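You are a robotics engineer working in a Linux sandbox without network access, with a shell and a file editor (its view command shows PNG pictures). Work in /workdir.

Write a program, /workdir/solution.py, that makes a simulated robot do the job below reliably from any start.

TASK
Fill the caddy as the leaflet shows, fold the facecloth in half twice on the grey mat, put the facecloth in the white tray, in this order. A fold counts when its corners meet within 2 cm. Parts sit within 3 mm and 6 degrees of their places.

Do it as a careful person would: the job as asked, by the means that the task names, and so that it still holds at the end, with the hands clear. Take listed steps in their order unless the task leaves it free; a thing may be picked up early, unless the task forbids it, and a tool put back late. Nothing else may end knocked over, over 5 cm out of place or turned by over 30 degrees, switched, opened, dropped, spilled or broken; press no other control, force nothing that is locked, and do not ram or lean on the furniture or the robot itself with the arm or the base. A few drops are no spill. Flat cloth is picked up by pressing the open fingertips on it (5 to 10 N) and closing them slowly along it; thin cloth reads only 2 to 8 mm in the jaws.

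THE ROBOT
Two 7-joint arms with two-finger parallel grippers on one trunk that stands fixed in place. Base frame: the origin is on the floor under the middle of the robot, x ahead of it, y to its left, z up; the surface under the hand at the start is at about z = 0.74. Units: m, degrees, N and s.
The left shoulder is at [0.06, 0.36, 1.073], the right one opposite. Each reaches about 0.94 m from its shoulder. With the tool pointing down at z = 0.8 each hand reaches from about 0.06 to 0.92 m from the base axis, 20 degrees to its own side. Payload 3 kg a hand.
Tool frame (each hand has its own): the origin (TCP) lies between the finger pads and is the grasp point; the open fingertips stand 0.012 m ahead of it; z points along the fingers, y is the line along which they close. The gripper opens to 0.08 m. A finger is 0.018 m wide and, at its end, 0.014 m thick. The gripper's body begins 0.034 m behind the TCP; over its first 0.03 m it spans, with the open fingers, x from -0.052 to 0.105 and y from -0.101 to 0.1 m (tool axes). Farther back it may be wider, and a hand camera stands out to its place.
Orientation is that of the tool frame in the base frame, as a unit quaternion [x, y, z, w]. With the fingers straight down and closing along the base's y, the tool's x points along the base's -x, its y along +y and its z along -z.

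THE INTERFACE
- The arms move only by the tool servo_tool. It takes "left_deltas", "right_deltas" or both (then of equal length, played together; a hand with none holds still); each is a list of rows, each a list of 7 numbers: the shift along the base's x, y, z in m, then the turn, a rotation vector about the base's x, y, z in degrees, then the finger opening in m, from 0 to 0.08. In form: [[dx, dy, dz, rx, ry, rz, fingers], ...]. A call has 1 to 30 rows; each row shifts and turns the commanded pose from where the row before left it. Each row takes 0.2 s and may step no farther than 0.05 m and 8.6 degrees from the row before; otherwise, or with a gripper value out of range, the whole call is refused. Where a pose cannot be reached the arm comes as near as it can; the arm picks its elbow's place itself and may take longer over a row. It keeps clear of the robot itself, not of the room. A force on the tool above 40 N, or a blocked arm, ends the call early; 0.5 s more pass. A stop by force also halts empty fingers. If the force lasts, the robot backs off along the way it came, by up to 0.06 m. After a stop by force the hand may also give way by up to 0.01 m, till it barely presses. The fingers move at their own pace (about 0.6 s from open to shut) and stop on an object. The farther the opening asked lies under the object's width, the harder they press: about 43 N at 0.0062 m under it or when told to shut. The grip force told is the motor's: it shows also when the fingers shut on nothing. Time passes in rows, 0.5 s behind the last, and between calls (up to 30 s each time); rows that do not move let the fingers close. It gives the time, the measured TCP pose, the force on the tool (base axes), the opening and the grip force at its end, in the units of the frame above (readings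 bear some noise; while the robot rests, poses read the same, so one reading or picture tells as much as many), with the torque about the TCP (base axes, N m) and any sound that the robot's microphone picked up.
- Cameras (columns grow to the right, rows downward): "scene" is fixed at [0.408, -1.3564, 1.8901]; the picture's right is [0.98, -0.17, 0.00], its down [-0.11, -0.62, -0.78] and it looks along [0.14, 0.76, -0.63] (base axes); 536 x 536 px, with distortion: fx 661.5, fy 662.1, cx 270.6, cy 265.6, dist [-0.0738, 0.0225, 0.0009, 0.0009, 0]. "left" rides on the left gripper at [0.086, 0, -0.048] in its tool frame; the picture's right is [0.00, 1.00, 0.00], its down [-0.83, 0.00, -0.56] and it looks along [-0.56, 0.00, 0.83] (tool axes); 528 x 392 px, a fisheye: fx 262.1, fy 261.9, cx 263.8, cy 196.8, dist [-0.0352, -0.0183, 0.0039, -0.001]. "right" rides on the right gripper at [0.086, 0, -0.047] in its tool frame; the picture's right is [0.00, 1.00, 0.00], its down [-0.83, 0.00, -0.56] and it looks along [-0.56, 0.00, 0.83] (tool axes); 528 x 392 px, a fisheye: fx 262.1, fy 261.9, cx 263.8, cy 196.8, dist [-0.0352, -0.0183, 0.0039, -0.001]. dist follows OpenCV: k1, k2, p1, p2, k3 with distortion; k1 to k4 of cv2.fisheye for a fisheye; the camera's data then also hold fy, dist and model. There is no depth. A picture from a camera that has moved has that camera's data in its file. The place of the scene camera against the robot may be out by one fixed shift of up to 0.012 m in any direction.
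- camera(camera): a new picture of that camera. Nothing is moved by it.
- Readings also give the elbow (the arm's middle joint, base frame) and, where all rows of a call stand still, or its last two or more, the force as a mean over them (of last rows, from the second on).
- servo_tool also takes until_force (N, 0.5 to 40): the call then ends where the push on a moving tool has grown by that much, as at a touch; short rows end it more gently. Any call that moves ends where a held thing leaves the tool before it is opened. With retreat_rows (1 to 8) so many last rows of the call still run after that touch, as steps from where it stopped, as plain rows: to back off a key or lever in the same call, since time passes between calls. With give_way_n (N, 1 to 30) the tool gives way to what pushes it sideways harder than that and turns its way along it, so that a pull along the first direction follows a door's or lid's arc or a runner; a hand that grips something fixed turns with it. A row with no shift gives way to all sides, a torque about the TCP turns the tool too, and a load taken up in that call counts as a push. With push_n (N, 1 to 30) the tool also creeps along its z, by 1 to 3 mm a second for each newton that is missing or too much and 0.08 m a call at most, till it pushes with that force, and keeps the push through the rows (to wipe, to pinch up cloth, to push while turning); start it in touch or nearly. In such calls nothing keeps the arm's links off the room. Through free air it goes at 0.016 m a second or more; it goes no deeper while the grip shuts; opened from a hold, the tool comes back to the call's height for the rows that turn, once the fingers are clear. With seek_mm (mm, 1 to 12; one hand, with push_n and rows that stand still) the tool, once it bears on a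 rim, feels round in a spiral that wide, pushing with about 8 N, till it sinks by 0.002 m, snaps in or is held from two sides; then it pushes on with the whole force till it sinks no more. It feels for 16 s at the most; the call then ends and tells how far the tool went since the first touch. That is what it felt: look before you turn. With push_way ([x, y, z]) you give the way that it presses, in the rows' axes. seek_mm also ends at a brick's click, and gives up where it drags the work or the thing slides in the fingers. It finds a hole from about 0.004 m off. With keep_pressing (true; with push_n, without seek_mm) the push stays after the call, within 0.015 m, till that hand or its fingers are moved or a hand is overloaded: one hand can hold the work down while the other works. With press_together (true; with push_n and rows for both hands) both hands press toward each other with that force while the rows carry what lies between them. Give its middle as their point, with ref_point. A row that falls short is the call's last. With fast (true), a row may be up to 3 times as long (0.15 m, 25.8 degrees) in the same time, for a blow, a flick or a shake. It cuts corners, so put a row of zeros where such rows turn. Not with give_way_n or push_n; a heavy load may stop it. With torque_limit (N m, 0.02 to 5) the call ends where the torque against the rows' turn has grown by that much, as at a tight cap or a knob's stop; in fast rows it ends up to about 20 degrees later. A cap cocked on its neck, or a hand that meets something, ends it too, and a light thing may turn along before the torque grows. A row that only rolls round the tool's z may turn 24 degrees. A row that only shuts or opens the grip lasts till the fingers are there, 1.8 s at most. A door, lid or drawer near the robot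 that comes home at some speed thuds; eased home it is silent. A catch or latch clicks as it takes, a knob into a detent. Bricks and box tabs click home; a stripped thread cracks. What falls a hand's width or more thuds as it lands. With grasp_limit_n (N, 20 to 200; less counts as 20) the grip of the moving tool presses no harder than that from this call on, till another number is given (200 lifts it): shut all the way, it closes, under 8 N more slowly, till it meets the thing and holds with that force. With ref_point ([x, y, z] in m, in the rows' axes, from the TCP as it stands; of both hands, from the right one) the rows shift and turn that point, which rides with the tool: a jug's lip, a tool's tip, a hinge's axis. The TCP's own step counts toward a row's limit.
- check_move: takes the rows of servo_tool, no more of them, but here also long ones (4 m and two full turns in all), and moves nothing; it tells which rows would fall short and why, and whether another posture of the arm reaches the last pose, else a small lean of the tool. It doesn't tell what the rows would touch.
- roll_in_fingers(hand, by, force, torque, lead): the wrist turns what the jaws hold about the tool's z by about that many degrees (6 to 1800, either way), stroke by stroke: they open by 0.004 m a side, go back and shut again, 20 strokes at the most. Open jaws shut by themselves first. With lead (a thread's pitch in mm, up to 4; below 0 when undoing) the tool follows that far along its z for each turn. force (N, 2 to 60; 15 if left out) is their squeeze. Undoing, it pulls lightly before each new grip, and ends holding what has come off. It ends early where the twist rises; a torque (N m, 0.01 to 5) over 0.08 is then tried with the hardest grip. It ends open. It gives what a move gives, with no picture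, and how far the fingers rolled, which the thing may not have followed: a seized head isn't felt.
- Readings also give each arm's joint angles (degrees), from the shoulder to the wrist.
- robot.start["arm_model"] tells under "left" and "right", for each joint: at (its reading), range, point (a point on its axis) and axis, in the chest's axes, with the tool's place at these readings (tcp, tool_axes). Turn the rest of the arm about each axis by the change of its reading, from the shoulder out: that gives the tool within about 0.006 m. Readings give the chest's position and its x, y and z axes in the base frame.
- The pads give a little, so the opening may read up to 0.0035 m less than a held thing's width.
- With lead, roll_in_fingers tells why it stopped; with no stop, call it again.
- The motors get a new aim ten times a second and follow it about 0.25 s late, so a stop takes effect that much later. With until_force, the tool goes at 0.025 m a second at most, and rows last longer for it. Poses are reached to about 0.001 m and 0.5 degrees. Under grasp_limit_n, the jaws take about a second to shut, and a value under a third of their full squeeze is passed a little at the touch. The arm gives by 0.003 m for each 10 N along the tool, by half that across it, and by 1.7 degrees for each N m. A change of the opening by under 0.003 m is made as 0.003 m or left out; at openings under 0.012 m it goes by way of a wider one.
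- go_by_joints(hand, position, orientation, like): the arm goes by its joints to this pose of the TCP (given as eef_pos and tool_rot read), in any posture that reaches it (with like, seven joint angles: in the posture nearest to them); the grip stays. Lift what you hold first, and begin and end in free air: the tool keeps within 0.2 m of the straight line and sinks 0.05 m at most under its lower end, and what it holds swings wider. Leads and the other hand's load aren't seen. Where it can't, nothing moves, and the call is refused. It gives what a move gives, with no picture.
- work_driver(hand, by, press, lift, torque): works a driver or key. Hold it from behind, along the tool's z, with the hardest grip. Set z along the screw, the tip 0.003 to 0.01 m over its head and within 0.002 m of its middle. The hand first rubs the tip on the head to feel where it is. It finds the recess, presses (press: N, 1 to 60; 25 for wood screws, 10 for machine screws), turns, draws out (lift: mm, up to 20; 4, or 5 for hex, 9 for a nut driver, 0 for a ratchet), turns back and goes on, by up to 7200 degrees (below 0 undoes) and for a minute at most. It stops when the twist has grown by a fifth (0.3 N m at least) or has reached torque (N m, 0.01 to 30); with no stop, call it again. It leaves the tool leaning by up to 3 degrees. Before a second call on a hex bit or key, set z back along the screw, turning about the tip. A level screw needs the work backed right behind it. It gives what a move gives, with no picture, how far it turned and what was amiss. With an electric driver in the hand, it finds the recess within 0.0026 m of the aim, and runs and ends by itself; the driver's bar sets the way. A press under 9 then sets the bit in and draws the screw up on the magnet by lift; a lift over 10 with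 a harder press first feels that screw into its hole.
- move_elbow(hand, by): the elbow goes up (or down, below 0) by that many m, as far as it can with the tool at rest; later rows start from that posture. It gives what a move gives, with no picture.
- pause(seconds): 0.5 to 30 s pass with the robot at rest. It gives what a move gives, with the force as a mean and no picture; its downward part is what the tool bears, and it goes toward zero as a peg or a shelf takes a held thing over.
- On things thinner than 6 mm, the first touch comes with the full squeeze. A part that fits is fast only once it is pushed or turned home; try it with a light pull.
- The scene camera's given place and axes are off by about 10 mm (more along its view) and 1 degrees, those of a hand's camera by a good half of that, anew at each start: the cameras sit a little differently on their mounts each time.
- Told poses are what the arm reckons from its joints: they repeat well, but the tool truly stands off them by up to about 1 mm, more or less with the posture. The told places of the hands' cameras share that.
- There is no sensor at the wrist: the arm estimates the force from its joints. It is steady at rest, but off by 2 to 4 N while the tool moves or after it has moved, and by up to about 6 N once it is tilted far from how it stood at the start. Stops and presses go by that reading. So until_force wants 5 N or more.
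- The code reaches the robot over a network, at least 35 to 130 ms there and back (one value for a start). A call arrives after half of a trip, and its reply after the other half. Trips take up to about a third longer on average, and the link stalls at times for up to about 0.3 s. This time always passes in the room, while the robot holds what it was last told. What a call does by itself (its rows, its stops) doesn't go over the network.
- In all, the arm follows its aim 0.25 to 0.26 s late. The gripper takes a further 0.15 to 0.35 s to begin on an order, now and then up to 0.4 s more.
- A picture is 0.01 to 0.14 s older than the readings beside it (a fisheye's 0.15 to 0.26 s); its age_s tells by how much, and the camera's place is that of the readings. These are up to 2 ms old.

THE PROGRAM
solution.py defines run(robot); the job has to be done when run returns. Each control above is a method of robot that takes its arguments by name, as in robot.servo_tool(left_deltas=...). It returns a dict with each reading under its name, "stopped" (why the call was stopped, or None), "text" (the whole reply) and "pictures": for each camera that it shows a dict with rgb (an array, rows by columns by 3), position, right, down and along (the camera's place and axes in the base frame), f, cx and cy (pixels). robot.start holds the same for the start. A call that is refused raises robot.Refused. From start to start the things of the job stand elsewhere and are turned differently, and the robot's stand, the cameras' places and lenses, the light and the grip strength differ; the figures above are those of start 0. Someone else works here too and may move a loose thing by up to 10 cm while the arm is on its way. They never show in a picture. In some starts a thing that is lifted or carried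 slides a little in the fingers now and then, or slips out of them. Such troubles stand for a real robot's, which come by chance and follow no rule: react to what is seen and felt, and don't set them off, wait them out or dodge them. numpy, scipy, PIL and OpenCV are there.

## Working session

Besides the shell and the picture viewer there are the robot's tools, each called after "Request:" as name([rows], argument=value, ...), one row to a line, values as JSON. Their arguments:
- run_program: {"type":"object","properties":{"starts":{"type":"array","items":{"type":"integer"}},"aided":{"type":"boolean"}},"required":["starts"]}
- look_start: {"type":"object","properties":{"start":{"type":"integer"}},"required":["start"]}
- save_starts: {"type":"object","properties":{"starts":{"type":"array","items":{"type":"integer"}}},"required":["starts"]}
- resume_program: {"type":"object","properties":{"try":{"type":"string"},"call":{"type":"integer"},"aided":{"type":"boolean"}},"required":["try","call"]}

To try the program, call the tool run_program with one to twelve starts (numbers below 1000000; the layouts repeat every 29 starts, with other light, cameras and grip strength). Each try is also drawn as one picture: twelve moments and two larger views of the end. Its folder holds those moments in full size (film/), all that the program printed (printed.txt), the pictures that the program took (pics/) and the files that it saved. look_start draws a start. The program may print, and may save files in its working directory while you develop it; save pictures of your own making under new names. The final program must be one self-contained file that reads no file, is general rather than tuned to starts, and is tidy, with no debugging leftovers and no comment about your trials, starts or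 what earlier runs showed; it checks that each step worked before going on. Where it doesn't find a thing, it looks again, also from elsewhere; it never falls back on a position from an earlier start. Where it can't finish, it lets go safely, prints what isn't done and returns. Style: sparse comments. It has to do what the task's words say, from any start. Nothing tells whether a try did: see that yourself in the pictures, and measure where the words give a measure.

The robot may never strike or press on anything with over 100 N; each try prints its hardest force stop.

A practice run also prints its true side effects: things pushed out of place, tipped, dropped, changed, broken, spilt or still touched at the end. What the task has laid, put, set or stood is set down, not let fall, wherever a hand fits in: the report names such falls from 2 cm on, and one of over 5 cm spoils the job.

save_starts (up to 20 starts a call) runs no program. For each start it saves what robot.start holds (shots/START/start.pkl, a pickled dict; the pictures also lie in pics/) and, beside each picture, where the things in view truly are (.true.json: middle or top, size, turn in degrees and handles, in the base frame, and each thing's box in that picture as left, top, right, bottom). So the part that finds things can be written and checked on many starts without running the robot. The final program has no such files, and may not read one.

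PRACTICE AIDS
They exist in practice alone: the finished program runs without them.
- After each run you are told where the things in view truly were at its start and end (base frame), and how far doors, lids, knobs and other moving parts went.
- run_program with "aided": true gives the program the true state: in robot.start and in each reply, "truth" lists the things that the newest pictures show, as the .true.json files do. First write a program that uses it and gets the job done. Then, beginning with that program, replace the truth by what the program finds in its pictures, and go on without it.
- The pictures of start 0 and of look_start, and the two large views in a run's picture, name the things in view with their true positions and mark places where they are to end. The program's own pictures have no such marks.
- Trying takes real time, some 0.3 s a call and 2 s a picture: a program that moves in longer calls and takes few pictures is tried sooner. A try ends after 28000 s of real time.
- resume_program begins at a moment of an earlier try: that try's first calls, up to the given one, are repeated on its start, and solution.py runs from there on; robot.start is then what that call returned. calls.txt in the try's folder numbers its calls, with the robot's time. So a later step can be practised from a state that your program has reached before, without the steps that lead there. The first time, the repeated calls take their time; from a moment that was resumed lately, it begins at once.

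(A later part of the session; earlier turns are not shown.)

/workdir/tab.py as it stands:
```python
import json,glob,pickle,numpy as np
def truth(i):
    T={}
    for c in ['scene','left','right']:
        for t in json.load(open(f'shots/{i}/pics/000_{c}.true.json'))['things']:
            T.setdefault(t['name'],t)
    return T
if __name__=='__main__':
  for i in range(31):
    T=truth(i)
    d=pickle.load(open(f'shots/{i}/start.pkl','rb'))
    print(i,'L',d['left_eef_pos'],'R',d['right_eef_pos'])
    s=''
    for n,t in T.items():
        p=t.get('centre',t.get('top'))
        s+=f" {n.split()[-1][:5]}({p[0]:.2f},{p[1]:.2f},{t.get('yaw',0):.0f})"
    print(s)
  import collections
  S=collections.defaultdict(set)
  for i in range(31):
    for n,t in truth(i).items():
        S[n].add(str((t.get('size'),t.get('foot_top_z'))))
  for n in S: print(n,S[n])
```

```bash
cd /workdir; cat xb2.py; echo ------; cat x7.py; echo ------; cat x8.py
```

```text
import numpy as np, cv2, pickle, builtins
from scipy.spatial.transform import Rotation as Rot
def print(*a): builtins.print(*a,file=open("out.txt","a"))
HANDS=('left','right'); SIDE={'left':1,'right':-1}
DOWN=Rot.from_quat([0,1,0,0])
def ori(yaw=0,pitch=0,roll=0):
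    return Rot.from_euler('ZYX',[yaw,-pitch,roll],degrees=True)*DOWN
def unit(v): return np.asarray(v,float)/np.linalg.norm(v)
def at(p,z): return np.array([p[0],p[1],z])
def stretch(h,p,q):
    z=q.apply([0,0,1]); d=np.asarray(p)-0.207*z-[0.06,0.36*SIDE[h],1.073]
    a=d@z; return np.hypot(a,np.linalg.norm(d-a*z)-0.088)
def lean(h,p,yaw,lo=0):
    for k in range(lo,31):
        if stretch(h,p,ori(yaw,k))<=0.706: return k
    return 30
class R:
    def __init__(s,robot):
        s.r=robot; s.st=robot.start; s.log=[]; s.T={}; s.upd(s.st); s.cmd={}; s.op={}
        for h in HANDS: s.sync(h); s.op[h]=0.0 if s.st[h+'_grip_force']>10 else s.st[h+'_opening']
    def upd(s,a):
        for t in a.get('truth') or []:
            if isinstance(t,dict): s.T[t['name']]=t
    def meas(s,h): return np.array(s.st[h+'_eef_pos']),Rot.from_quat(s.st[h+'_tool_rot'])
    def sync(s,h): s.cmd[h]=s.meas(h)
    def move(s,paths,step=0.04,rest=0,quiet=False,**k):
        rows={h:[] for h in paths}
        for leg in zip(*paths.values()):
            D={}
            for h,(p,q,o) in zip(paths,leg):
                p0,q0=s.cmd[h]; p=p0 if p is None else np.array(p,float); q=q0 if q is None else q
                if o is not None: s.op[h]=o
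                D[h]=(p-p0,(q*q0.inv()).as_rotvec(degrees=True)); s.cmd[h]=(p,q)
            n=int(max(1,*[np.ceil(max(np.linalg.norm(d)/step,np.linalg.norm(v)/8)) for d,v in D.values()]))
            for h,(d,v) in D.items(): rows[h]+=[[*(d/n),*(v/n),min(s.op[h],0.08)]]*n
        for h in paths: rows[h]+=[[0]*6+[min(s.op[h],0.08)]]*rest
        for i in range(0,len(rows[h]),30):
            s.st=s.r.servo_tool(**{h+'_deltas':rows[h][i:i+30] for h in paths},**k)
            if s.st['stopped']: break
        out=''
        for h in paths:
            e=s.meas(h)[0]-s.cmd[h][0]
            out+=f" {h[0]} {np.round(s.cmd[h][0],3)} e{np.round(e*1000,1)} F{s.st[h+'_contact_force']} op{s.st[h+'_opening']} g{s.st[h+'_grip_force']}"
            if s.st['stopped'] or 'push_n' in k or (np.linalg.norm(e)>0.0015 and abs(s.st[h+'_contact_force'][2])<4.5): s.sync(h)
        if not quiet: print(round(s.st['time'],1),out,(s.st['stopped'] or '')[:70])
        return s.st['stopped']
    def go(s,h,p=None,q=None,op=None,**k): return s.move({h:[(p,q,op)]},**k)
    def pic(s,c,tag=''):
        a=s.r.camera(camera=c); s.upd(a)
        s.log.append(dict(tag=tag,cam=c,pic=a['pictures'][c],st={k:v for k,v in s.st.items() if k not in('pictures','truth')},truth=a.get('truth')))
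        pickle.dump(s.log,open('log.pkl','wb'))
        return a['pictures'][c]
def corners(r):
    t=r.T['facecloth']; return np.array(t['own_corners'])[:,:2]
def show(r,tag):
    t=r.T['facecloth']; c=corners(r)
    print('##',tag,np.round(c*1000).astype(int).tolist(),'top',t['top_z'],'open',t['lies_open'],'| pairs',np.round((c[[3,2]]-c[[0,1]])*1000).tolist(),'max',round(1000*max(np.linalg.norm(a-b) for a in c for b in c)))
def quad(r):
    c=corners(r); ce=c.mean(0)
    far=c[c[:,0]>ce[0]]; far=far[np.argsort(-far[:,1])]; near=c[c[:,0]<ce[0]]; near=near[np.argsort(-near[:,1])]
    ex=unit(far.mean(0)-near.mean(0)); ey=np.array([-ex[1],ex[0]]); yaw=np.degrees(np.arctan2(ex[1],ex[0]))
    return dict(left=far[0],right=far[1]),dict(left=near[0],right=near[1]),ex,ey,yaw
def touch(r,P,Q,w,z=0.766):
    r.move({h:[(at(P[h],0.86),Q[h],w),(at(P[h],z+0.02),None,None)] for h in P})
    r.move({h:[(at(P[h],z),None,None)] for h in P},step=0.01)
def pinch(r,P,Q,w,shift,f=9,n=8,z=0.766):
    touch(r,P,Q,w,z)
    r.move({h:[(None,None,w)]*6 for h in P},push_n=f,push_way=[0,0,-1])
    r.move({h:[(None,None,w)]+[(r.cmd[h][0]+at(shift[h],0)*max(i-1,0)/n,None,w*max(0,1-i/n)) for i in range(1,n+2)]+[(None,None,0)]*3 for h in P},push_n=f,push_way=[0,0,-1])
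    r.move({h:[(None,None,0)] for h in P})
def top(r,tag,y=None):
    y=r.T['facecloth']['centre'][1] if y is None else y
    r.move({'left':[(at(r.cmd['left'][0]+[0,0.05,0],0.93),None,None),([0.5,0.38,0.97],ori(0),0.08)],'right':[(at(r.cmd['right'][0],0.93),None,None),([0.64,y,0.93],ori(0),0.08)]},rest=2); r.pic('right',tag); show(r,tag)
def drag(r):
    far,near,ex,ey,yaw=quad(r); m=np.array(r.T['grey mat']['top'][:2])
    c=(sum(far.values())+sum(near.values()))/4; goal=m+[-0.02,-0.03]
    P={h:near[h]+ex*0.035-SIDE[h]*ey*0.035 for h in HANDS}
    E={h:goal+[(P[h]-c)@ex,(P[h]-c)@ey] for h in HANDS}
    print('drag',np.round(goal-c,3),round(yaw,1))
    touch(r,P,{h:ori(yaw-45*SIDE[h]) for h in P},0.012)
    r.move({h:[(None,None,None)]*6 for h in P},push_n=6)
    r.move({h:[(at(E[h],r.cmd[h][0][2]),ori(-45*SIDE[h]),None)] for h in P},step=0.005,rest=2,push_n=6)
    print('goal',np.round(goal*1000))
def fold1(r,w,ins,sh,short,sweep,land=172,H=0.10):
    far,near,ex,ey,yaw=quad(r)
    d={h:unit(-ex-SIDE[h]*ey) for h in HANDS}
    P={h:far[h]+d[h]*(ins+w/2) for h in HANDS}
    L={h:lean(h,at(P[h],0.755),yaw-45*SIDE[h]) for h in HANDS}; print('lean',L)
    pinch(r,P,{h:ori(yaw-45*SIDE[h],L[h]) for h in P},w,{h:d[h]*sh*w/2 for h in P})
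    for h in P: r.pic(h,'pinched')
    show(r,'pinched')
    G={h:r.cmd[h][0][:2] for h in P}; a=short[0]
    E={h:near[h]+ex*short[0]-SIDE[h]*ey*short[1] for h in P}
    ts=[5,15,30,45,60,75,90,105,120,135,150,162,land]
    def way(h,t):
        s=np.sin(np.radians(t)); k=np.clip(t-20,0,140)/140
        return at(G[h]+(E[h]-G[h])*(1-np.cos(np.radians(t)))/2-SIDE[h]*ey*0.008*s**.5,0.757+H*s),ori(yaw-SIDE[h]*(45+k*(84 if h=='left' else 77)),L[h]*(1-k)),0
    if r.move({h:[way(h,t) for t in ts] for h in P},step=0.02,rest=2): return
    for h in P: r.pic(h,'down')
    r.move({h:[(None,None,0.035)] for h in P},rest=3)
    for h in P: r.pic(h,'open')
    if sweep: r.move({h:[(r.cmd[h][0]+at(unit(-ex+SIDE[h]*ey)*sweep,0.004),None,None)] for h in P},step=0.01)
    r.move({h:[(r.cmd[h][0]+[0,0,0.06],None,None)] for h in P},step=0.02)
------
def land(r,END,Q,d,Lh,tl,zend,drag=0.09,k=1.05,tag='',hang=False):
    hs=list(END); z1=0.742+Lh-0.02; run=(z1-zend)*k
    pts=[(run+drag,z1+0.04,0),(run,z1,0)]+[(run*(1-t),z1+(zend-z1)*t,tl*t) for t in (.25,.5,.75,1)]
    W=lambda h,p:(at(END[h]-d*p[0],p[1]),tilt(Q[h],d,p[2]),0)
    if r.move({h:[(at(r.cmd[h][0],max(r.cmd[h][0][2],z1+0.04)),Q[h],0),W(h,pts[0])] for h in hs},step=0.025,rest=4): return
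    if hang: r.pic(hs[-1],tag[0]+'hang')
    if r.move({h:[W(h,p) for p in pts[1:]] for h in hs},step=0.014,rest=1): return
    r.pic(hs[-1],tag)
def edge(r,END,Q,Lh,tl,zend,tag=''):
    hs=list(END); d=np.array([1.,0]); x0=r.T['grey mat']['top'][0]-0.225; z1=0.742+Lh+0.02
    if r.move({h:[(at(r.cmd[h][0],max(r.cmd[h][0][2],z1)),None,0),([x0,END[h][1],z1],Q[h],0)] for h in hs},step=0.025,rest=4): return
    if r.move({h:[([x0,END[h][1],0.785],None,0),([x0+0.06,END[h][1],0.785],None,0),(at(END[h],zend),tilt(Q[h],d,tl),0)] for h in hs},step=0.016,rest=1): return
    r.pic(hs[-1],tag)
def release(r,hs,d,op=0.04):
    r.move({h:[(None,None,op)] for h in hs},rest=2)
    r.move({h:[(r.cmd[h][0]+at(d*0.02,0.06),None,None)] for h in hs},step=0.015)
def grab1(r,w,bl,br,ins=0.018):
    far,near,ex,ey,yaw=quad(r)
    P={h:(far[h]+near[h])/2-SIDE[h]*ey*ins+ex*b for h,b in zip(HANDS,(bl,br))}
    r.move({h:[(at(P[h],0.9),ori(yaw+90*SIDE[h]),w)] for h in P})
    pinch(r,P,{h:ori(yaw+90*SIDE[h]) for h in P},w,{h:[0,0] for h in P},n=10)
    r.move({h:[(at(P[h]-SIDE[h]*ey*0.003,0.90),None,0)] for h in P},step=0.012)
    return np.linalg.norm(P['left']-P['right'])/2-0.003
def grab2(r,w,dx,dy,f=9):
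    ce,ex,ey,yaw,half=strip(r); h='right'; P={h:ce+ex*dx+ey*dy}
    pinch(r,P,{h:ori(yaw)},w,{h:[0,0]},f=f,z=0.771,n=10)
    r.move({h:[(at(P[h],0.96),None,0)]},step=0.012)
def f1(r,sy=-0.02,bias=(0.003,0.006),w=0.055):
    m=np.array(r.T['grey mat']['top'][:2]); half=grab1(r,w,*bias)
    lay(r,{h:m+[-0.09,SIDE[h]*half+sy] for h in HANDS},{h:ori(90*SIDE[h]) for h in HANDS},np.array([-1.,0]),0.142-w/2,15,0.772)
def flipv(r,w,dx,beta,ins=0.014,short=0.008,zend=0.783,H=0.10,alpha=0):
    ce,ex,ey,yaw,half=strip(r); h='right'; G=ce+ex*dx+ey*(half-ins); q=ori(yaw-90)
    pinch(r,{h:G},{h:tilt(q,ey,alpha)},w,{h:[0,0]},f=9,z=0.770); r.pic(h,'2pinched')
    E=ce+ex*dx-ey*(half-ins-short)
    def way(t): return at(G+(E-G)*(1-np.cos(np.radians(t)))/2,0.762+(zend-0.762)*t/180+H*np.sin(np.radians(t))),tilt(q,-ey,-alpha+(alpha+beta)*np.clip((t-10)/130,0,1)),0
    r.move({h:[way(t) for t in (5,15,30,45,60,75,90)]},step=0.02,rest=1); r.pic(h,'2hang')
    r.move({h:[way(t) for t in (105,120,135,150,162,172,180)]},step=0.02,rest=2); r.pic(h,'2down'); r.pic('scene','2down')
    r.go(h,op=0.07,rest=3); r.pic(h,'2open'); r.go(h,r.cmd[h][0]+at(-ey*0.04,0.04),step=0.015); top(r,'top2')
def scoop(r,a,s,press,dx=0.01,out=0.006,a2=None,tag='2'):
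    ce,ex,ey,yaw,half=strip(r); h='right'; c=corners(r); a2=a if a2 is None else a2
    edge=max((c[0]-ce)@ey,(c[3]-ce)@ey)+0.0025; w=s+out
    def way(op,dz):
        b=a+(a2-a)*(1-op/w); sn,cs=np.sin(np.radians(b)),np.cos(np.radians(b)); o=max(op,0.008)
        return at(ce+ex*dx+ey*(edge-s+o/2*cs+0.012*sn),0.7405+0.012*cs+(o/2+0.014)*sn+dz),tilt(ori(yaw),ey,b),op
    r.move({h:[way(w,0.09),way(w,0.02)]}); r.move({h:[way(w,-press)]},step=0.006,rest=2); r.pic(h,tag+'touch')
    p=r.cmd[h]=way(w,-press)[:2]
    ops=list(np.arange(w-0.004,0.011,-0.004))+[0]
    r.move({h:[(None,None,ops[0])]+[(*way(o,-press)[:2],n) for o,n in zip(ops,ops[1:]+[0])]},rest=3); r.go(h,op=0); r.pic(h,tag+'pinched')
    r.sync(h); return ce,ex,ey,yaw,half
def flip5(r,sc,short=0.02,tl=20,zend=0.778,H=0.10,op=0.035):
    h='right'; ce,ex,ey,yaw,half=scoop(r,*sc); G=r.cmd[h][0][:2]; c=corners(r)
    E=G-ey*((G-(c[1]+c[2])/2)@ey-short); a=sc[0]
    def way(t): return at(G+(E-G)*(1-np.cos(np.radians(t)))/2,0.758+(zend-0.758)*t/180+H*np.sin(np.radians(t))),tilt(ori(yaw),ey,a-(a+tl)*np.clip((t-10)/130,0,1)),0
    r.move({h:[way(t) for t in (5,15,30,45,60,75,90)]},step=0.02,rest=1); r.pic(h,'2hang')
    r.move({h:[way(t) for t in (105,120,135,150,162,172,180)]},step=0.02,rest=2); r.pic(h,'2down')
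    r.go(h,op=op,rest=3); r.pic(h,'2open'); r.go(h,r.cmd[h][0]+at(-ey*0.04,0.04),step=0.012); top(r,'top2')
def flip6(r,sc,short=0.02,tl=20,zend=0.778,H=0.10,op=0.035,ddx=0.004):
    h='right'
    for k in range(3):
        ce,ex,ey,yaw,half=scoop(r,*sc); G=r.cmd[h][0][:2]; c=corners(r)
        E=G-ey*((G-(c[1]+c[2])/2)@ey-short)+ex*ddx; a=sc[0]
        def way(t): return at(G+(E-G)*(1-np.cos(np.radians(t)))/2,0.758+(zend-0.758)*t/180+H*np.sin(np.radians(t))),tilt(ori(yaw),ey,a-(a+tl)*np.clip((t-10)/130,0,1)),0
        r.move({h:[way(t) for t in (5,15,30)]},step=0.02,rest=1)
        if r.st['right_opening']>0.003: break
        print('EMPTY'); r.go(h,op=0.05); top(r,'top1b')
    r.move({h:[way(t) for t in (45,60,75,90,105,120,135,150,162,172,180)]},step=0.02,rest=2); r.pic(h,'2down')
    r.go(h,op=op,rest=3); r.go(h,r.cmd[h][0]+at(-ey*0.04,0.04),step=0.012); top(r,'top2')
def pat(r,pts,f=12,tag='top2p'):
    h='right'; c=corners(r); o=(c[1]+c[2])/2
    for p in pts:
        P=o+p; r.move({h:[(at(P,0.82),ori(-90),0.03),(at(P,0.785),None,None)]})
        r.move({h:[(None,None,None)]*10},push_n=f,push_way=[0,0,-1]); r.go(h,at(P,0.82))
    top(r,tag)
def carry(r,w=0.07,f=10,off=(0,0),turn=0):
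    h='right'; ce=np.array(r.T['facecloth']['centre'][:2])+off; t=r.T['white tray']; tc=np.array(t['centre'][:2])
    pinch(r,{h:ce},{h:ori(turn)},w,{h:[0,0]},f=f,z=0.778,n=10); z=r.cmd[h][0][2]
    if r.go(h,at(ce,0.90),step=0.012,rest=2): return
    r.pic(h,'3hang'); ty=(t['yaw']+45)%90-45; p=tc+Rot.from_euler('z',ty,degrees=True).apply([*off,0])[:2]
    L=lean(h,at(p,0.77),ty+turn)
    if r.go(h,at(p,0.90),ori(ty+turn,L),step=0.02): return
    r.move({h:[(at(p,0.86),None,None),(at(p,z+0.010),None,None)]},step=0.01,rest=2)
    r.move({h:[(None,None,0)]*4},push_n=f,push_way=[0,0,-1])
    r.move({h:[(None,None,o) for o in np.linspace(0.025,0.08,10)]+[(None,None,0.08)]*3},push_n=f,push_way=[0,0,-1])
    r.go(h,at(p,0.85),step=0.015); r.go(h,at(tc-[0.06,0],0.93),ori(0),op=0.08,rest=2); r.pic(h,'top3'); print('VAR3 trayyaw',round(ty),'lean',L)
------
def rot2(v,a): a=np.radians(a); return np.array([v[0]*np.cos(a)-v[1]*np.sin(a),v[0]*np.sin(a)+v[1]*np.cos(a)])
def scoop4(r,E,o,s,a,zin,out=0.006,yaw=None,tag='3',h='right',zout=None):
    """E edge point, o outward unit; zin commanded height of inner fingertip"""
    if yaw is None: yaw=(np.degrees(np.arctan2(o[1],o[0]))-90+90)%180-90
    w=s+out; sn,cs=np.sin(np.radians(a)),np.cos(np.radians(a))
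    def way(op,dz):
        g=max(op,0.012); return at(E+o*(-s+g/2*cs+0.012*sn),zin-g/2*sn+0.012*cs+dz),tilt(ori(yaw),o,a),op
    r.move({h:[way(w,0.09),way(w,0.025)]}); r.move({h:[way(w,0)]},step=0.006,rest=2); r.pic(h,tag+'touch')
    r.cmd[h]=way(w,0)[:2]; ops=list(np.arange(w-0.004,0.013,-0.004))+[0]
    r.move({h:[(None,None,ops[0])]+[(*way(g,0)[:2],n) for g,n in zip(ops,ops[1:]+[0])]},rest=3); r.go(h,op=0); r.pic(h,tag+'pinched'); r.sync(h)
    return yaw
def carry2(r,kind,s,a,zin,yaw=None,turn=0,k=1.15,op=0.045,tl=0,dz=0.008):
    h='right'; c=corners(r); ce=np.array(r.T['facecloth']['centre'][:2]); t=r.T['white tray']; tc=np.array(t['centre'][:2])
    ymin=c[:,1].min(); xmax=c[:,0].max()
    E,o,Lh={'corner':(np.array([xmax-0.003,ymin+0.003]),unit([1,-1]),0.205),'right':(np.array([xmax-0.055,ymin-0.0025]),np.array([0,-1.]),0.16),
         'far':(np.array([xmax+0.0025,ymin+0.07]),np.array([1,0.]),0.145),'left':(np.array([xmax-0.07,c[1,1]+0.153]),np.array([0,1.]),0.16)}[kind]
    yaw=scoop4(r,E,o,s,a,zin,yaw=yaw); G=r.cmd[h][0].copy(); L=Lh-s
    q=r.cmd[h][1]
    if r.move({h:[(at(G[:2]-o*L*u*0.9,G[2]+L*u),tilt(ori(yaw),o,a*(1-u)),0) for u in (.25,.5,.75,1)]+[(at(G[:2]-o*L*0.9,G[2]+L+0.06),None,0)]},step=0.014,rest=2): return
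    r.pic(h,'3hang'); r.pic('scene','3hang')
    ty=(t['yaw']+45)%90-45+turn; END=tc+rot2(G[:2]-ce,ty); d=rot2(o,ty); Q=ori(yaw+ty); ze=G[2]+dz
    if r.move({h:[(at(END-d*L*k,ze+L+0.05),Q,0)]},step=0.02,rest=3): return
    if r.move({h:[(at(END-d*L*k*u,ze+L*u),tilt(Q,d,(a+tl)*(1-u)),0) for u in (1,.75,.5,.25,0)]},step=0.012,rest=2): return
    r.pic(h,'3down'); r.go(h,op=op,rest=3); r.go(h,r.cmd[h][0]+at(d*0.02,0.07),step=0.012)
    r.go(h,at(tc-[0.06,0],0.93),ori(0),op=0.08,rest=2); r.pic(h,'top3'); print('VAR3 trayyaw',round(ty))
def square(r,ys,z=0.744,xs=(-0.015,),tag='top2s'):
    h='right'; c=corners(r); c1=c[1].copy()
    for y in ys:
        for x in xs:
            P=np.array([c1[0]+x,c1[1]+y-0.011])
            r.move({h:[(at(P-[0,0.022],0.80),ori(-90),0.0),(at(P-[0,0.022],z+0.012),None,None)]},step=0.02)
            r.move({h:[(at(P,z+0.012),None,None)]},step=0.004,rest=1); r.pic(h,'push')
            r.move({h:[(at(P-[0,0.02],z+0.012),None,None),(at(P-[0,0.02],0.80),None,None)]},step=0.012); r.pic(h,tag)
def scoop5(r,E,o,s,D,bmax,out=0.02,press=0.004,yaw=None,tag='3',h='right'):
    """E on the bottom layer's edge; inner tip D over the mat; outer finger stays on the mat"""
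    if yaw is None: yaw=(np.degrees(np.arctan2(o[1],o[0])))%180-90
    w=min(s+out,0.08)
    def way(op,dz):
        g=max(op,0.012); b=min(np.arcsin(min(D/(g+0.014),1)),np.radians(bmax)); sn,cs=np.sin(b),np.cos(b)
        return at(E+o*(-s+g/2*cs+0.012*sn),0.7405+D-g/2*sn+0.012*cs+dz),tilt(ori(yaw),o,np.degrees(b)),op
    r.move({h:[way(w,0.07),way(w,0.025)]}); r.move({h:[way(w,-press)]},step=0.006,rest=2); r.pic(h,tag+'touch')
    r.cmd[h]=way(w,-press)[:2]; ops=list(np.arange(w-0.004,0.013,-0.004))+[0]
    r.move({h:[(None,None,ops[0])]+[(*way(g,-press)[:2],n) for g,n in zip(ops,ops[1:]+[0])]},rest=3); r.go(h,op=0); r.sync(h)
    return yaw
def probe(r,kind,s,D,bmax,**k):
    h='right'; c=corners(r); c1=c[1]
    E,o,yaw={'corner':(c1,unit([1,-1]),45),'right':(c1+[-0.022,-0.0025],np.array([0,-1.]),0),'far':(c1+[0.0025,0.02],np.array([1,0.]),-80)}[kind]
    print('VAR',kind,s,D,bmax,k); scoop5(r,E,o,s,D,bmax,yaw=yaw,**k); p=r.cmd[h][0].copy()
    r.go(h,p+at(-o*0.01,0.025),step=0.012,rest=1); r.pic(h,'3up'); r.go(h,p+[0,0,0.006],step=0.012); r.go(h,op=0.05,rest=2); r.go(h,p+at(o*0.02,0.06),step=0.012,rest=2); r.pic(h,'top2r')
def unscoop(r,d,yaw,a0,a1,ztip,w,h='right'):
    """reverse of a scoop: the trailing finger stays, the leading one goes off along d"""
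    p=r.cmd[h][0]; E=p[:2]-d*(0.003+0.012*np.sin(np.radians(a0)))
    def way(op,u):
        b=np.radians(a0+(a1-a0)*u); g=max(op,0.006)
        return at(E+d*(g/2*np.cos(b)+0.012*np.sin(b)),ztip+0.012*np.cos(b)-g/2*np.sin(b)),tilt(ori(yaw),d,np.degrees(b))
    ops=[0.012,0.016]+list(np.arange(0.020,w+0.001,0.005))
    r.move({h:[(*way(0,0),0)]},step=0.006)
    r.move({h:[(None,None,ops[0])]+[(*way(g,i/(len(ops)-1)),n) for i,(g,n) in enumerate(zip(ops,ops[1:]+ops[-1:]))]},rest=2); r.pic(h,'open')
    r.go(h,r.cmd[h][0]+[0,0,0.05],step=0.012)
def flip7(r,sc,short,pin,tl=20,zend=0.778,H=0.10,op=0.035,ddx=0.004):
    h='right'
    ce,ex,ey,yaw,half=scoop(r,*sc); G=r.cmd[h][0][:2]; c=corners(r)
    E=G-ey*((G-(c[1]+c[2])/2)@ey-short)+ex*ddx; a=sc[0]
    def way(t): return at(G+(E-G)*(1-np.cos(np.radians(t)))/2,0.758+(zend-0.758)*t/180+H*np.sin(np.radians(t))),tilt(ori(yaw),ey,a-(a+tl)*np.clip((t-10)/130,0,1)),0
    r.move({h:[way(t) for t in (5,15,30,45,60,75,90,105,120,135,150,162,172,180)]},step=0.02,rest=2); r.pic(h,'2down')
    if pin: unscoop(r,-ey,yaw,tl,0,0.757,sc[1]+0.012)
    else: r.go(h,op=op,rest=3); r.go(h,r.cmd[h][0]+at(-ey*0.04,0.04),step=0.012)
    top(r,'top2')
def carry3(r,fy,s,pin,turn=0,k=1.15):
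    h='right'; c=corners(r); c1=c[1]; ce=np.array(r.T['facecloth']['centre'][:2]); t=r.T['white tray']; tc=np.array(t['centre'][:2]); o=np.array([1.,0])
    yaw=scoop5(r,c1+[0.0025,fy],o,s,0.011,15,out=0.026,yaw=-90); G=r.cmd[h][0].copy(); dg=unit(G[:2]-ce+o*0.03); L=np.linalg.norm(G[:2]-ce)+0.085; a=15
    if r.move({h:[(at(G[:2]-dg*L*u*0.9,G[2]+L*u),tilt(ori(yaw),o,a*(1-u)),0) for u in (.25,.5,.75,1)]+[(at(G[:2]-dg*L*0.9,G[2]+L+0.06),None,0)]},step=0.014,rest=2): return
    r.pic(h,'3hang'); ty=(t['yaw']+45)%90-45
    if np.linalg.norm(tc-[0.06,-0.36])>0.72: ty+=90
    END=tc+rot2(G[:2]-ce,ty); d=rot2(dg,ty); o=rot2(o,ty); Q=ori(yaw+ty); ze=0.774
    if r.move({h:[(at(END-d*L*k,ze+L+0.05),Q,0)]},step=0.02,rest=3): return
    if r.move({h:[(at(END-d*L*k*u,ze+L*u),tilt(Q,o,a*(1-u)),0) for u in (1,.75,.5,.25,0)]},step=0.012,rest=2): return
    r.pic(h,'3down')
    if pin: unscoop(r,o,yaw+ty,a,5,0.761,s+0.02)
    else: r.go(h,op=0.045,rest=3); r.go(h,r.cmd[h][0]+at(o*0.02,0.07),step=0.012)
    r.go(h,at(tc-[0.06,0],0.93),ori(0),op=0.08,rest=2); r.pic(h,'top3'); print('VAR3 trayyaw',round(ty))
def rollc(r,z,dy,x0,v,yaw=-90,op=0.0):
    h='right'; c=corners(r); P=c[1]+[x0,dy]; print('VAR roll',z,dy,x0,v)
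    r.move({h:[(at(P,0.79),ori(yaw),op)]},step=0.03); r.move({h:[(at(P,z+0.012),None,None)]},step=0.008,rest=1)
    r.move({h:[(at(P+v,z+0.012),None,None)]},step=0.004,rest=1); r.pic(h,'1roll')
    r.go(h,at(P+v,0.80),step=0.012,rest=2); r.pic(h,'top1r')
def side(r,tag):
    h='right'; c=corners(r); r.move({h:[(at(r.cmd[h][0],0.86),None,None),(at(c[1]+[-0.09,-0.01],0.80),ori(90,0),0.08)]},rest=2); r.pic(h,tag)
def relay(r,dy,v,H=0.08,s=0.034):
    h='right'; c=corners(r); o=np.array([1.,0]); print('VAR relay',dy,v,H)
    E=np.array([c[2][0]+0.0025,c[2][1]+dy]); w=s+0.008; a=3; sn,cs=np.sin(np.radians(a)),np.cos(np.radians(a))
    def way(op,dz):
        g=max(op,0.008); return at(E+o*(-s+g/2*cs+0.012*sn),0.7465-g/2*sn+0.012*cs+dz),tilt(ori(-90),o,a),op
    r.move({h:[way(w,0.07),way(w,0.02)]}); r.move({h:[way(w,0)]},step=0.006,rest=2); r.pic(h,'1touch')
    r.cmd[h]=way(w,0)[:2]; ops=list(np.arange(w-0.004,0.011,-0.004))+[0]
    r.move({h:[(None,None,ops[0])]+[(*way(g,0)[:2],n) for g,n in zip(ops,ops[1:]+[0])]},rest=3); r.go(h,op=0); r.sync(h); G=r.cmd[h][0].copy()
    R0=0.11
    def arc(t,u): return G+at(v,0)*u+[-R0*(1-np.cos(np.radians(t))),0,R0*np.sin(np.radians(t))*0.92],None,0
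    T=np.degrees(np.arcsin(H/R0)); r.move({h:[arc(t,t/T) for t in np.linspace(0,T,5)[1:]]},step=0.012,rest=2); r.pic(h,'1up')
    r.move({h:[arc(t,1) for t in np.linspace(T,4,5)[1:]]},step=0.012,rest=1); r.pic(h,'1down')
    unscoop(r,o,-90,a,0,0.748,s+0.012); r.pic(h,'top1r')
def side2(r,tag):
    h='right'; c=corners(r); r.move({h:[(at(r.cmd[h][0],0.88),None,None),(at(c[1]+[-0.115,0.0],0.88),ori(85),0.08)]}); r.go(h,at(c[1]+[-0.115,0.012],0.79),ori(85),rest=2); r.pic(h,tag); r.go(h,at(r.cmd[h][0],0.86))
def iron(r,dy,x0,v,f):
    h='right'; c=corners(r); P=c[1]+[x0,dy]; print('VAR iron',dy,x0,v,f)
    r.move({h:[(at(P,0.79),ori(0),0)]},step=0.03); r.move({h:[(at(P,0.764),None,None)]},step=0.008,rest=1)
    r.move({h:[(None,None,None)]*6},push_n=f,push_way=[0,0,-1]); r.pic(h,'1press')
    r.move({h:[(r.cmd[h][0]+at(v,0),None,None)]},step=0.004,rest=1); r.pic(h,'1roll')
    r.go(h,at(P+v,0.80),step=0.012,rest=2); r.pic(h,'top1r')
def band(r,dy,v,lap=0.005,z=0.7425):
    h='right'; c=corners(r); P=c[2]+[0.0025-lap+0.009,dy]; print('VAR band',dy,v,lap)
    r.move({h:[(at(P,0.79),ori(0),0)]},step=0.03); r.move({h:[(at(P,z+0.012),None,None)]},step=0.008,rest=2); r.pic(h,'1press')
    r.move({h:[(r.cmd[h][0]+at(v,0),None,None)]},step=0.004,rest=1); r.pic(h,'1roll')
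    r.go(h,at(P+v,0.80),step=0.012,rest=2); r.pic(h,'top1r')
```

```bash
cd /workdir; cat dev.py; cat mont.py; cat sm.py; cat src/25_search.py
```

```text
import glob,pickle,sys,time,json
exec(''.join(open(f).read() for f in sorted(glob.glob('/workdir/src/*.py'))))
from mont import mont
from tab import truth as truth0
NAMES={'bottle':'hand mist bottle','jar':'cotton pad jar','block':'buffer block','tub':'hand balm tub','bowl':'finger bowl','dropper':'cuticle oil dropper','brush':'scrubbing brush','lid':'wooden jar lid','caddy':'manicure caddy','mat':'grey mat','tray':'tray'}
def mkview(l,eye):
    h=l['cam']; st=l['st']
    v=View(l['pic'],eye,(np.array(st[h+'_eef_pos']),Rot.from_quat(st[h+'_tool_rot'])),st[h+'_opening']); v.tag=l['tag']; return v
def truths(d,L):
    T=truth0(int(d.split('start')[1])%29)
    for l in L:
        for t in l.get('truth') or []: T.setdefault(t['name'],t)
    return T
def tthing(T,n):
    t=T[NAMES[n]]; c=t.get('centre',t.get('top')); return Thing(n,at(c,t['foot_top_z'][0] if 'foot_top_z' in t else TABLE),spin(t['yaw']+(90 if n=='mat' else 0)))
def draw(v,things,others=(),S=3,reach=3,box=None,pad=15):
    im=cv2.resize(v.rgb[...,::-1].astype(np.uint8),None,fx=S,fy=S,interpolation=cv2.INTER_CUBIC)
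    hid=cv2.resize(v.clear,None,fx=S,fy=S,interpolation=cv2.INTER_NEAREST)==0; im[hid,0]=im[hid,0]//2+100
    sc=v.paint([*things,*others]); A=[]
    for t in things:
        for pc in t.pieces:
            _,uv,n=v.contour(t,pc); A.append(uv)
            for u in uv: cv2.circle(im,tuple(np.round((u+.5)*S-.5).astype(int).tolist()),0,(0,0,255),-1)
        loc,uv,n,k=v.edges(t,sc,reach)
        for u in uv: cv2.circle(im,tuple(np.round((u+.5)*S-.5).astype(int).tolist()),1,(0,255,0),-1)
    if box is None:
        A=np.vstack(A); box=[*(A.min(0)-pad).clip(0),*(A.max(0)+pad)]
    b=(np.array(box)*S).astype(int); im=im[b[1]:b[3],b[0]:b[2]]
    return cv2.rotate(np.ascontiguousarray(im),cv2.ROTATE_180)
np.set_printoptions(precision=2,suppress=True,linewidth=200)
def trace(*a): print(*a)
def load(d):
    L=[]
    with open(d+'/log.pkl','rb') as f:
        while True:
            try: L.append(pickle.load(f))
            except EOFError: break
    return L
def lview(L,i):
    l=L[i]; eye=Eye(); eye.error,eye.table=L[-1]['eye'][l['cam']]; return mkview(l,eye)
def lthings(l): return {n:Thing(n,p,Rot.from_quat(q)) for n,(p,q) in l['things'].items()}
def rdir(r,s): return glob.glob(f'runs/{int(r):03d}_start{s}')[0]
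import cv2, numpy as np, sys
def mont(files, cols, out, scale=1.0, labels=None):
    ims=[cv2.imread(f) if isinstance(f,str) else f for f in files]
    ims=[cv2.resize(i,None,fx=scale,fy=scale,interpolation=cv2.INTER_CUBIC if scale>1 else cv2.INTER_AREA) for i in ims]
    h=max(i.shape[0] for i in ims); w=max(i.shape[1] for i in ims)
    rows=(len(ims)+cols-1)//cols
    M=np.zeros((rows*h,cols*w,3),np.uint8)
    for k,i in enumerate(ims):
        i=i.copy()
        if labels: cv2.putText(i,str(labels[k]),(4,18),0,0.6,(0,255,255),2)
        M[k//cols*h:k//cols*h+i.shape[0],k%cols*w:k%cols*w+i.shape[1]]=i
    cv2.imwrite(out,M)
if __name__=='__main__':
    mont(sys.argv[4:],int(sys.argv[2]),sys.argv[1],float(sys.argv[3]),[f.split('/')[-1][:-4] for f in sys.argv[4:]])
# summary of runs: sm.py run
import glob,re,sys
for d in sorted(glob.glob(f'runs/{int(sys.argv[1]):03d}_*'),key=lambda d:int(d.split('start')[1])):
    txt=open(d+'/out.txt').read().split('\n'); o=d.split('_')[1]+':'; n={}
    for l in txt:
        w=l.split()
        if len(w)>2 and w[1] in('down','seek'): n[w[2]]=n.get(w[2],'')+w[1][0]
    print(o,' '.join(f'{k[:4]}:{v}' for k,v in n.items()))
    for l in txt:
        w=l.split()
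        if len(w)>1 and (w[1] in('TROUBLE','find','stand_up','neighbour','pull') or 'Error' in l or 'Trouble:' in l or 'Refused' in l or (w[1]=='seen' and 0.0<float(w[3])<0.68) or (w[1]=='there' and max(float(w[3]),float(w[4]))<0.6)): print('   ',re.sub(' +',' ',l)[:150])


def probes(thing):
    """Points on a thing's coloured faces and, with a negative weight, just beside it."""
    rows = []
    pieces = [piece for piece in thing.pieces if piece.surface in (*COLOURS, 'light', 'tufts')]
    widths = [np.ptp(piece.rings[1, :, 0]) for piece in pieces]
    count = 16 if thing.radius > 0.1 else 8
    for k, piece in enumerate(pieces):
        low, high = (spaced(ring, count) for ring in piece.rings)
        outward = high * [1, 1, 0] / np.linalg.norm(high[:, :2], axis=1)[:, None]
        if high[0, 2] - low[0, 2] > 0.005:
            rows += [(piece.surface, p * [0.9, 0.9, 1], n, 1) for p, n in zip((low + high) / 2, outward)]
        if max(widths[k + 1:], default=0) < widths[k] / 2:
            inset = min(0.012, np.linalg.norm(high[:, :2], axis=1).min() / 4)
            rows += [(piece.surface, p - n * inset, UP, 1) for p, n in zip(high, outward)]
            if widths[k] > 0.55 * max(widths):
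                rows += [(piece.surface, p + n * 0.012, UP, -0.6) for p, n in zip(high, outward)]
    return rows


def spaced(ring, count):
    ring = np.vstack([ring, ring[:1]])
    along = np.r_[0, np.cumsum(np.linalg.norm(np.diff(ring, axis=0), axis=1))]
    return np.stack([np.interp(np.arange(count) * along[-1] / count, along, c) for c in ring.T], -1)


def likeness(thing, views, places, q):
    """How well the colours seen agree with the thing being at each of the places, in one attitude or one each."""
    sums = {}
    turn = q.as_matrix()
    for surface, point, normal, sign in probes(thing):
        points = places + turn @ point
        total = sums.setdefault(surface, np.full((2, len(places)), [[0.05], [0.5]]))
        for view in views:
            ray = view.p - points
            uv = view.project(points)
            weight = ((ray * (turn @ normal)).sum(1) / np.linalg.norm(ray, axis=1)).clip(0)
            weight *= sample(view.clear, uv, cv2.INTER_NEAREST)
            share = sample(view.share[surface], uv)
            if surface == 'grey':
                share += sample(view.share['cloth'], uv)
            total += [sign * weight * share, weight * (sign > 0)]
    return np.exp(np.mean([np.log((a / b).clip(0) + 0.1) for a, b in sums.values()], 0)) - 0.1


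def grid(low, high, step, z=TABLE):
    x, y = np.meshgrid(np.arange(low[0], high[0], step), np.arange(low[1], high[1], step))
    return np.c_[x.ravel(), y.ravel(), np.full(x.size, z)]


def search(thing, views, places, step, yaws=None):
    """Stand the thing at the best of the places and yaws; gives its likeness there."""
    yaws = np.arange(0, thing.period or 1, 22.5) if yaws is None else np.array(yaws)
    for _ in range(2):
        scores = np.array([likeness(thing, views, places, spin(yaw)) for yaw in yaws])
        k, i = np.unravel_index(scores.argmax(), scores.shape)
        thing.p, thing.q = places[i], spin(yaws[k])
        places = grid(thing.p - 1.5 * step, thing.p + 1.6 * step, step / 3, thing.p[2])
        yaws = yaws[k] + (np.arange(-20, 21, 5) if len(yaws) > 1 else np.zeros(1))
    return scores.max()


def standing(thing, views, places, step, others=(), yaws=None):
    """The best fit of a thing that stands upright at one of the places."""
    fits = [Thing(thing.name)]
    for _ in range(4):
        guess = Thing(thing.name)
        if not len(places) or search(guess, views, places, step, yaws) < 0.25:
            break
        for turn in (0, 22, 45, -22) if thing.name == 'block' else (0,):
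            fits.append(Thing(thing.name, guess.p, spin(turn) * guess.q))
            fit(fits[-1], views, ON_TABLE, (8, 5, 3, 2), others)
        if max(result.support for result in fits) > 0.7:
            break
        places = places[np.linalg.norm(places - guess.p, axis=1) > 0.025]
    return max(fits, key=lambda result: result.support)


def fallen(thing, views, centre, reach, others=(), guesses=()):
    """The best fit of a thing in any attitude near a point."""
    random, count = np.random.default_rng(0), 30000
    middles = at(centre, TABLE + 0.04) + random.uniform(-1, 1, (count, 3)) * [reach, reach, 0.032]
    turns = Rot.from_quat(random.normal(size=(count, 4)))
    for spread in (1, 0.6, 0.35, 0.2, 0.1, 0):
        places = middles - turns.apply(UP) * thing.height / 2
        scores = likeness(thing, views, places, turns) * (gap(middles, others) > 0)
        best = np.argsort(-scores)[:100]
        pick = np.repeat(best, 30)
        middles = middles[pick] + random.normal(size=(len(pick), 3)) * 0.012 * spread
        found = [Thing(thing.name, places[i], turns[i]) for i in best[::12] if scores[i] > 0.25]
        turns = Rot.from_rotvec(random.normal(size=(len(pick), 3)) * 0.45 * spread) * turns[pick]
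    fits = [*found, *guesses]
    for guess in fits:
        for reaches in ((10, 6, 4), (5, 3, 3, 2)):
            fit(guess, views, FREE, reaches, others)
    return max([thing.copy(), *fits], key=lambda result: result.support)


def calibrate(eye, views, target, places, yaws, turns):
    """Find the target, and from its outline in several views the error of the camera's mount."""
    guesses = []
    for along in (0, -0.014, 0.014):
        eye.set([0, 0, along, 0, 0, 0], views)
        guesses.append((search(target, views[:3], places, 0.014, yaws), eye.error, target.copy()))
    _, error, guess = max(guesses, key=lambda result: result[0])
    fits = []
    for turn in turns:
        eye.set(error, views)
        turned = Thing(target.name, guess.p, spin(turn) * guess.q)
        fits.append((fit(turned, views, ON_TABLE, (18, 12, 7, 4, 2, 2), eye=eye), eye.error, turned))
    _, error, best = max(fits, key=lambda result: result[0])
    target.take_pose(best)
    eye.set(error, views)
```

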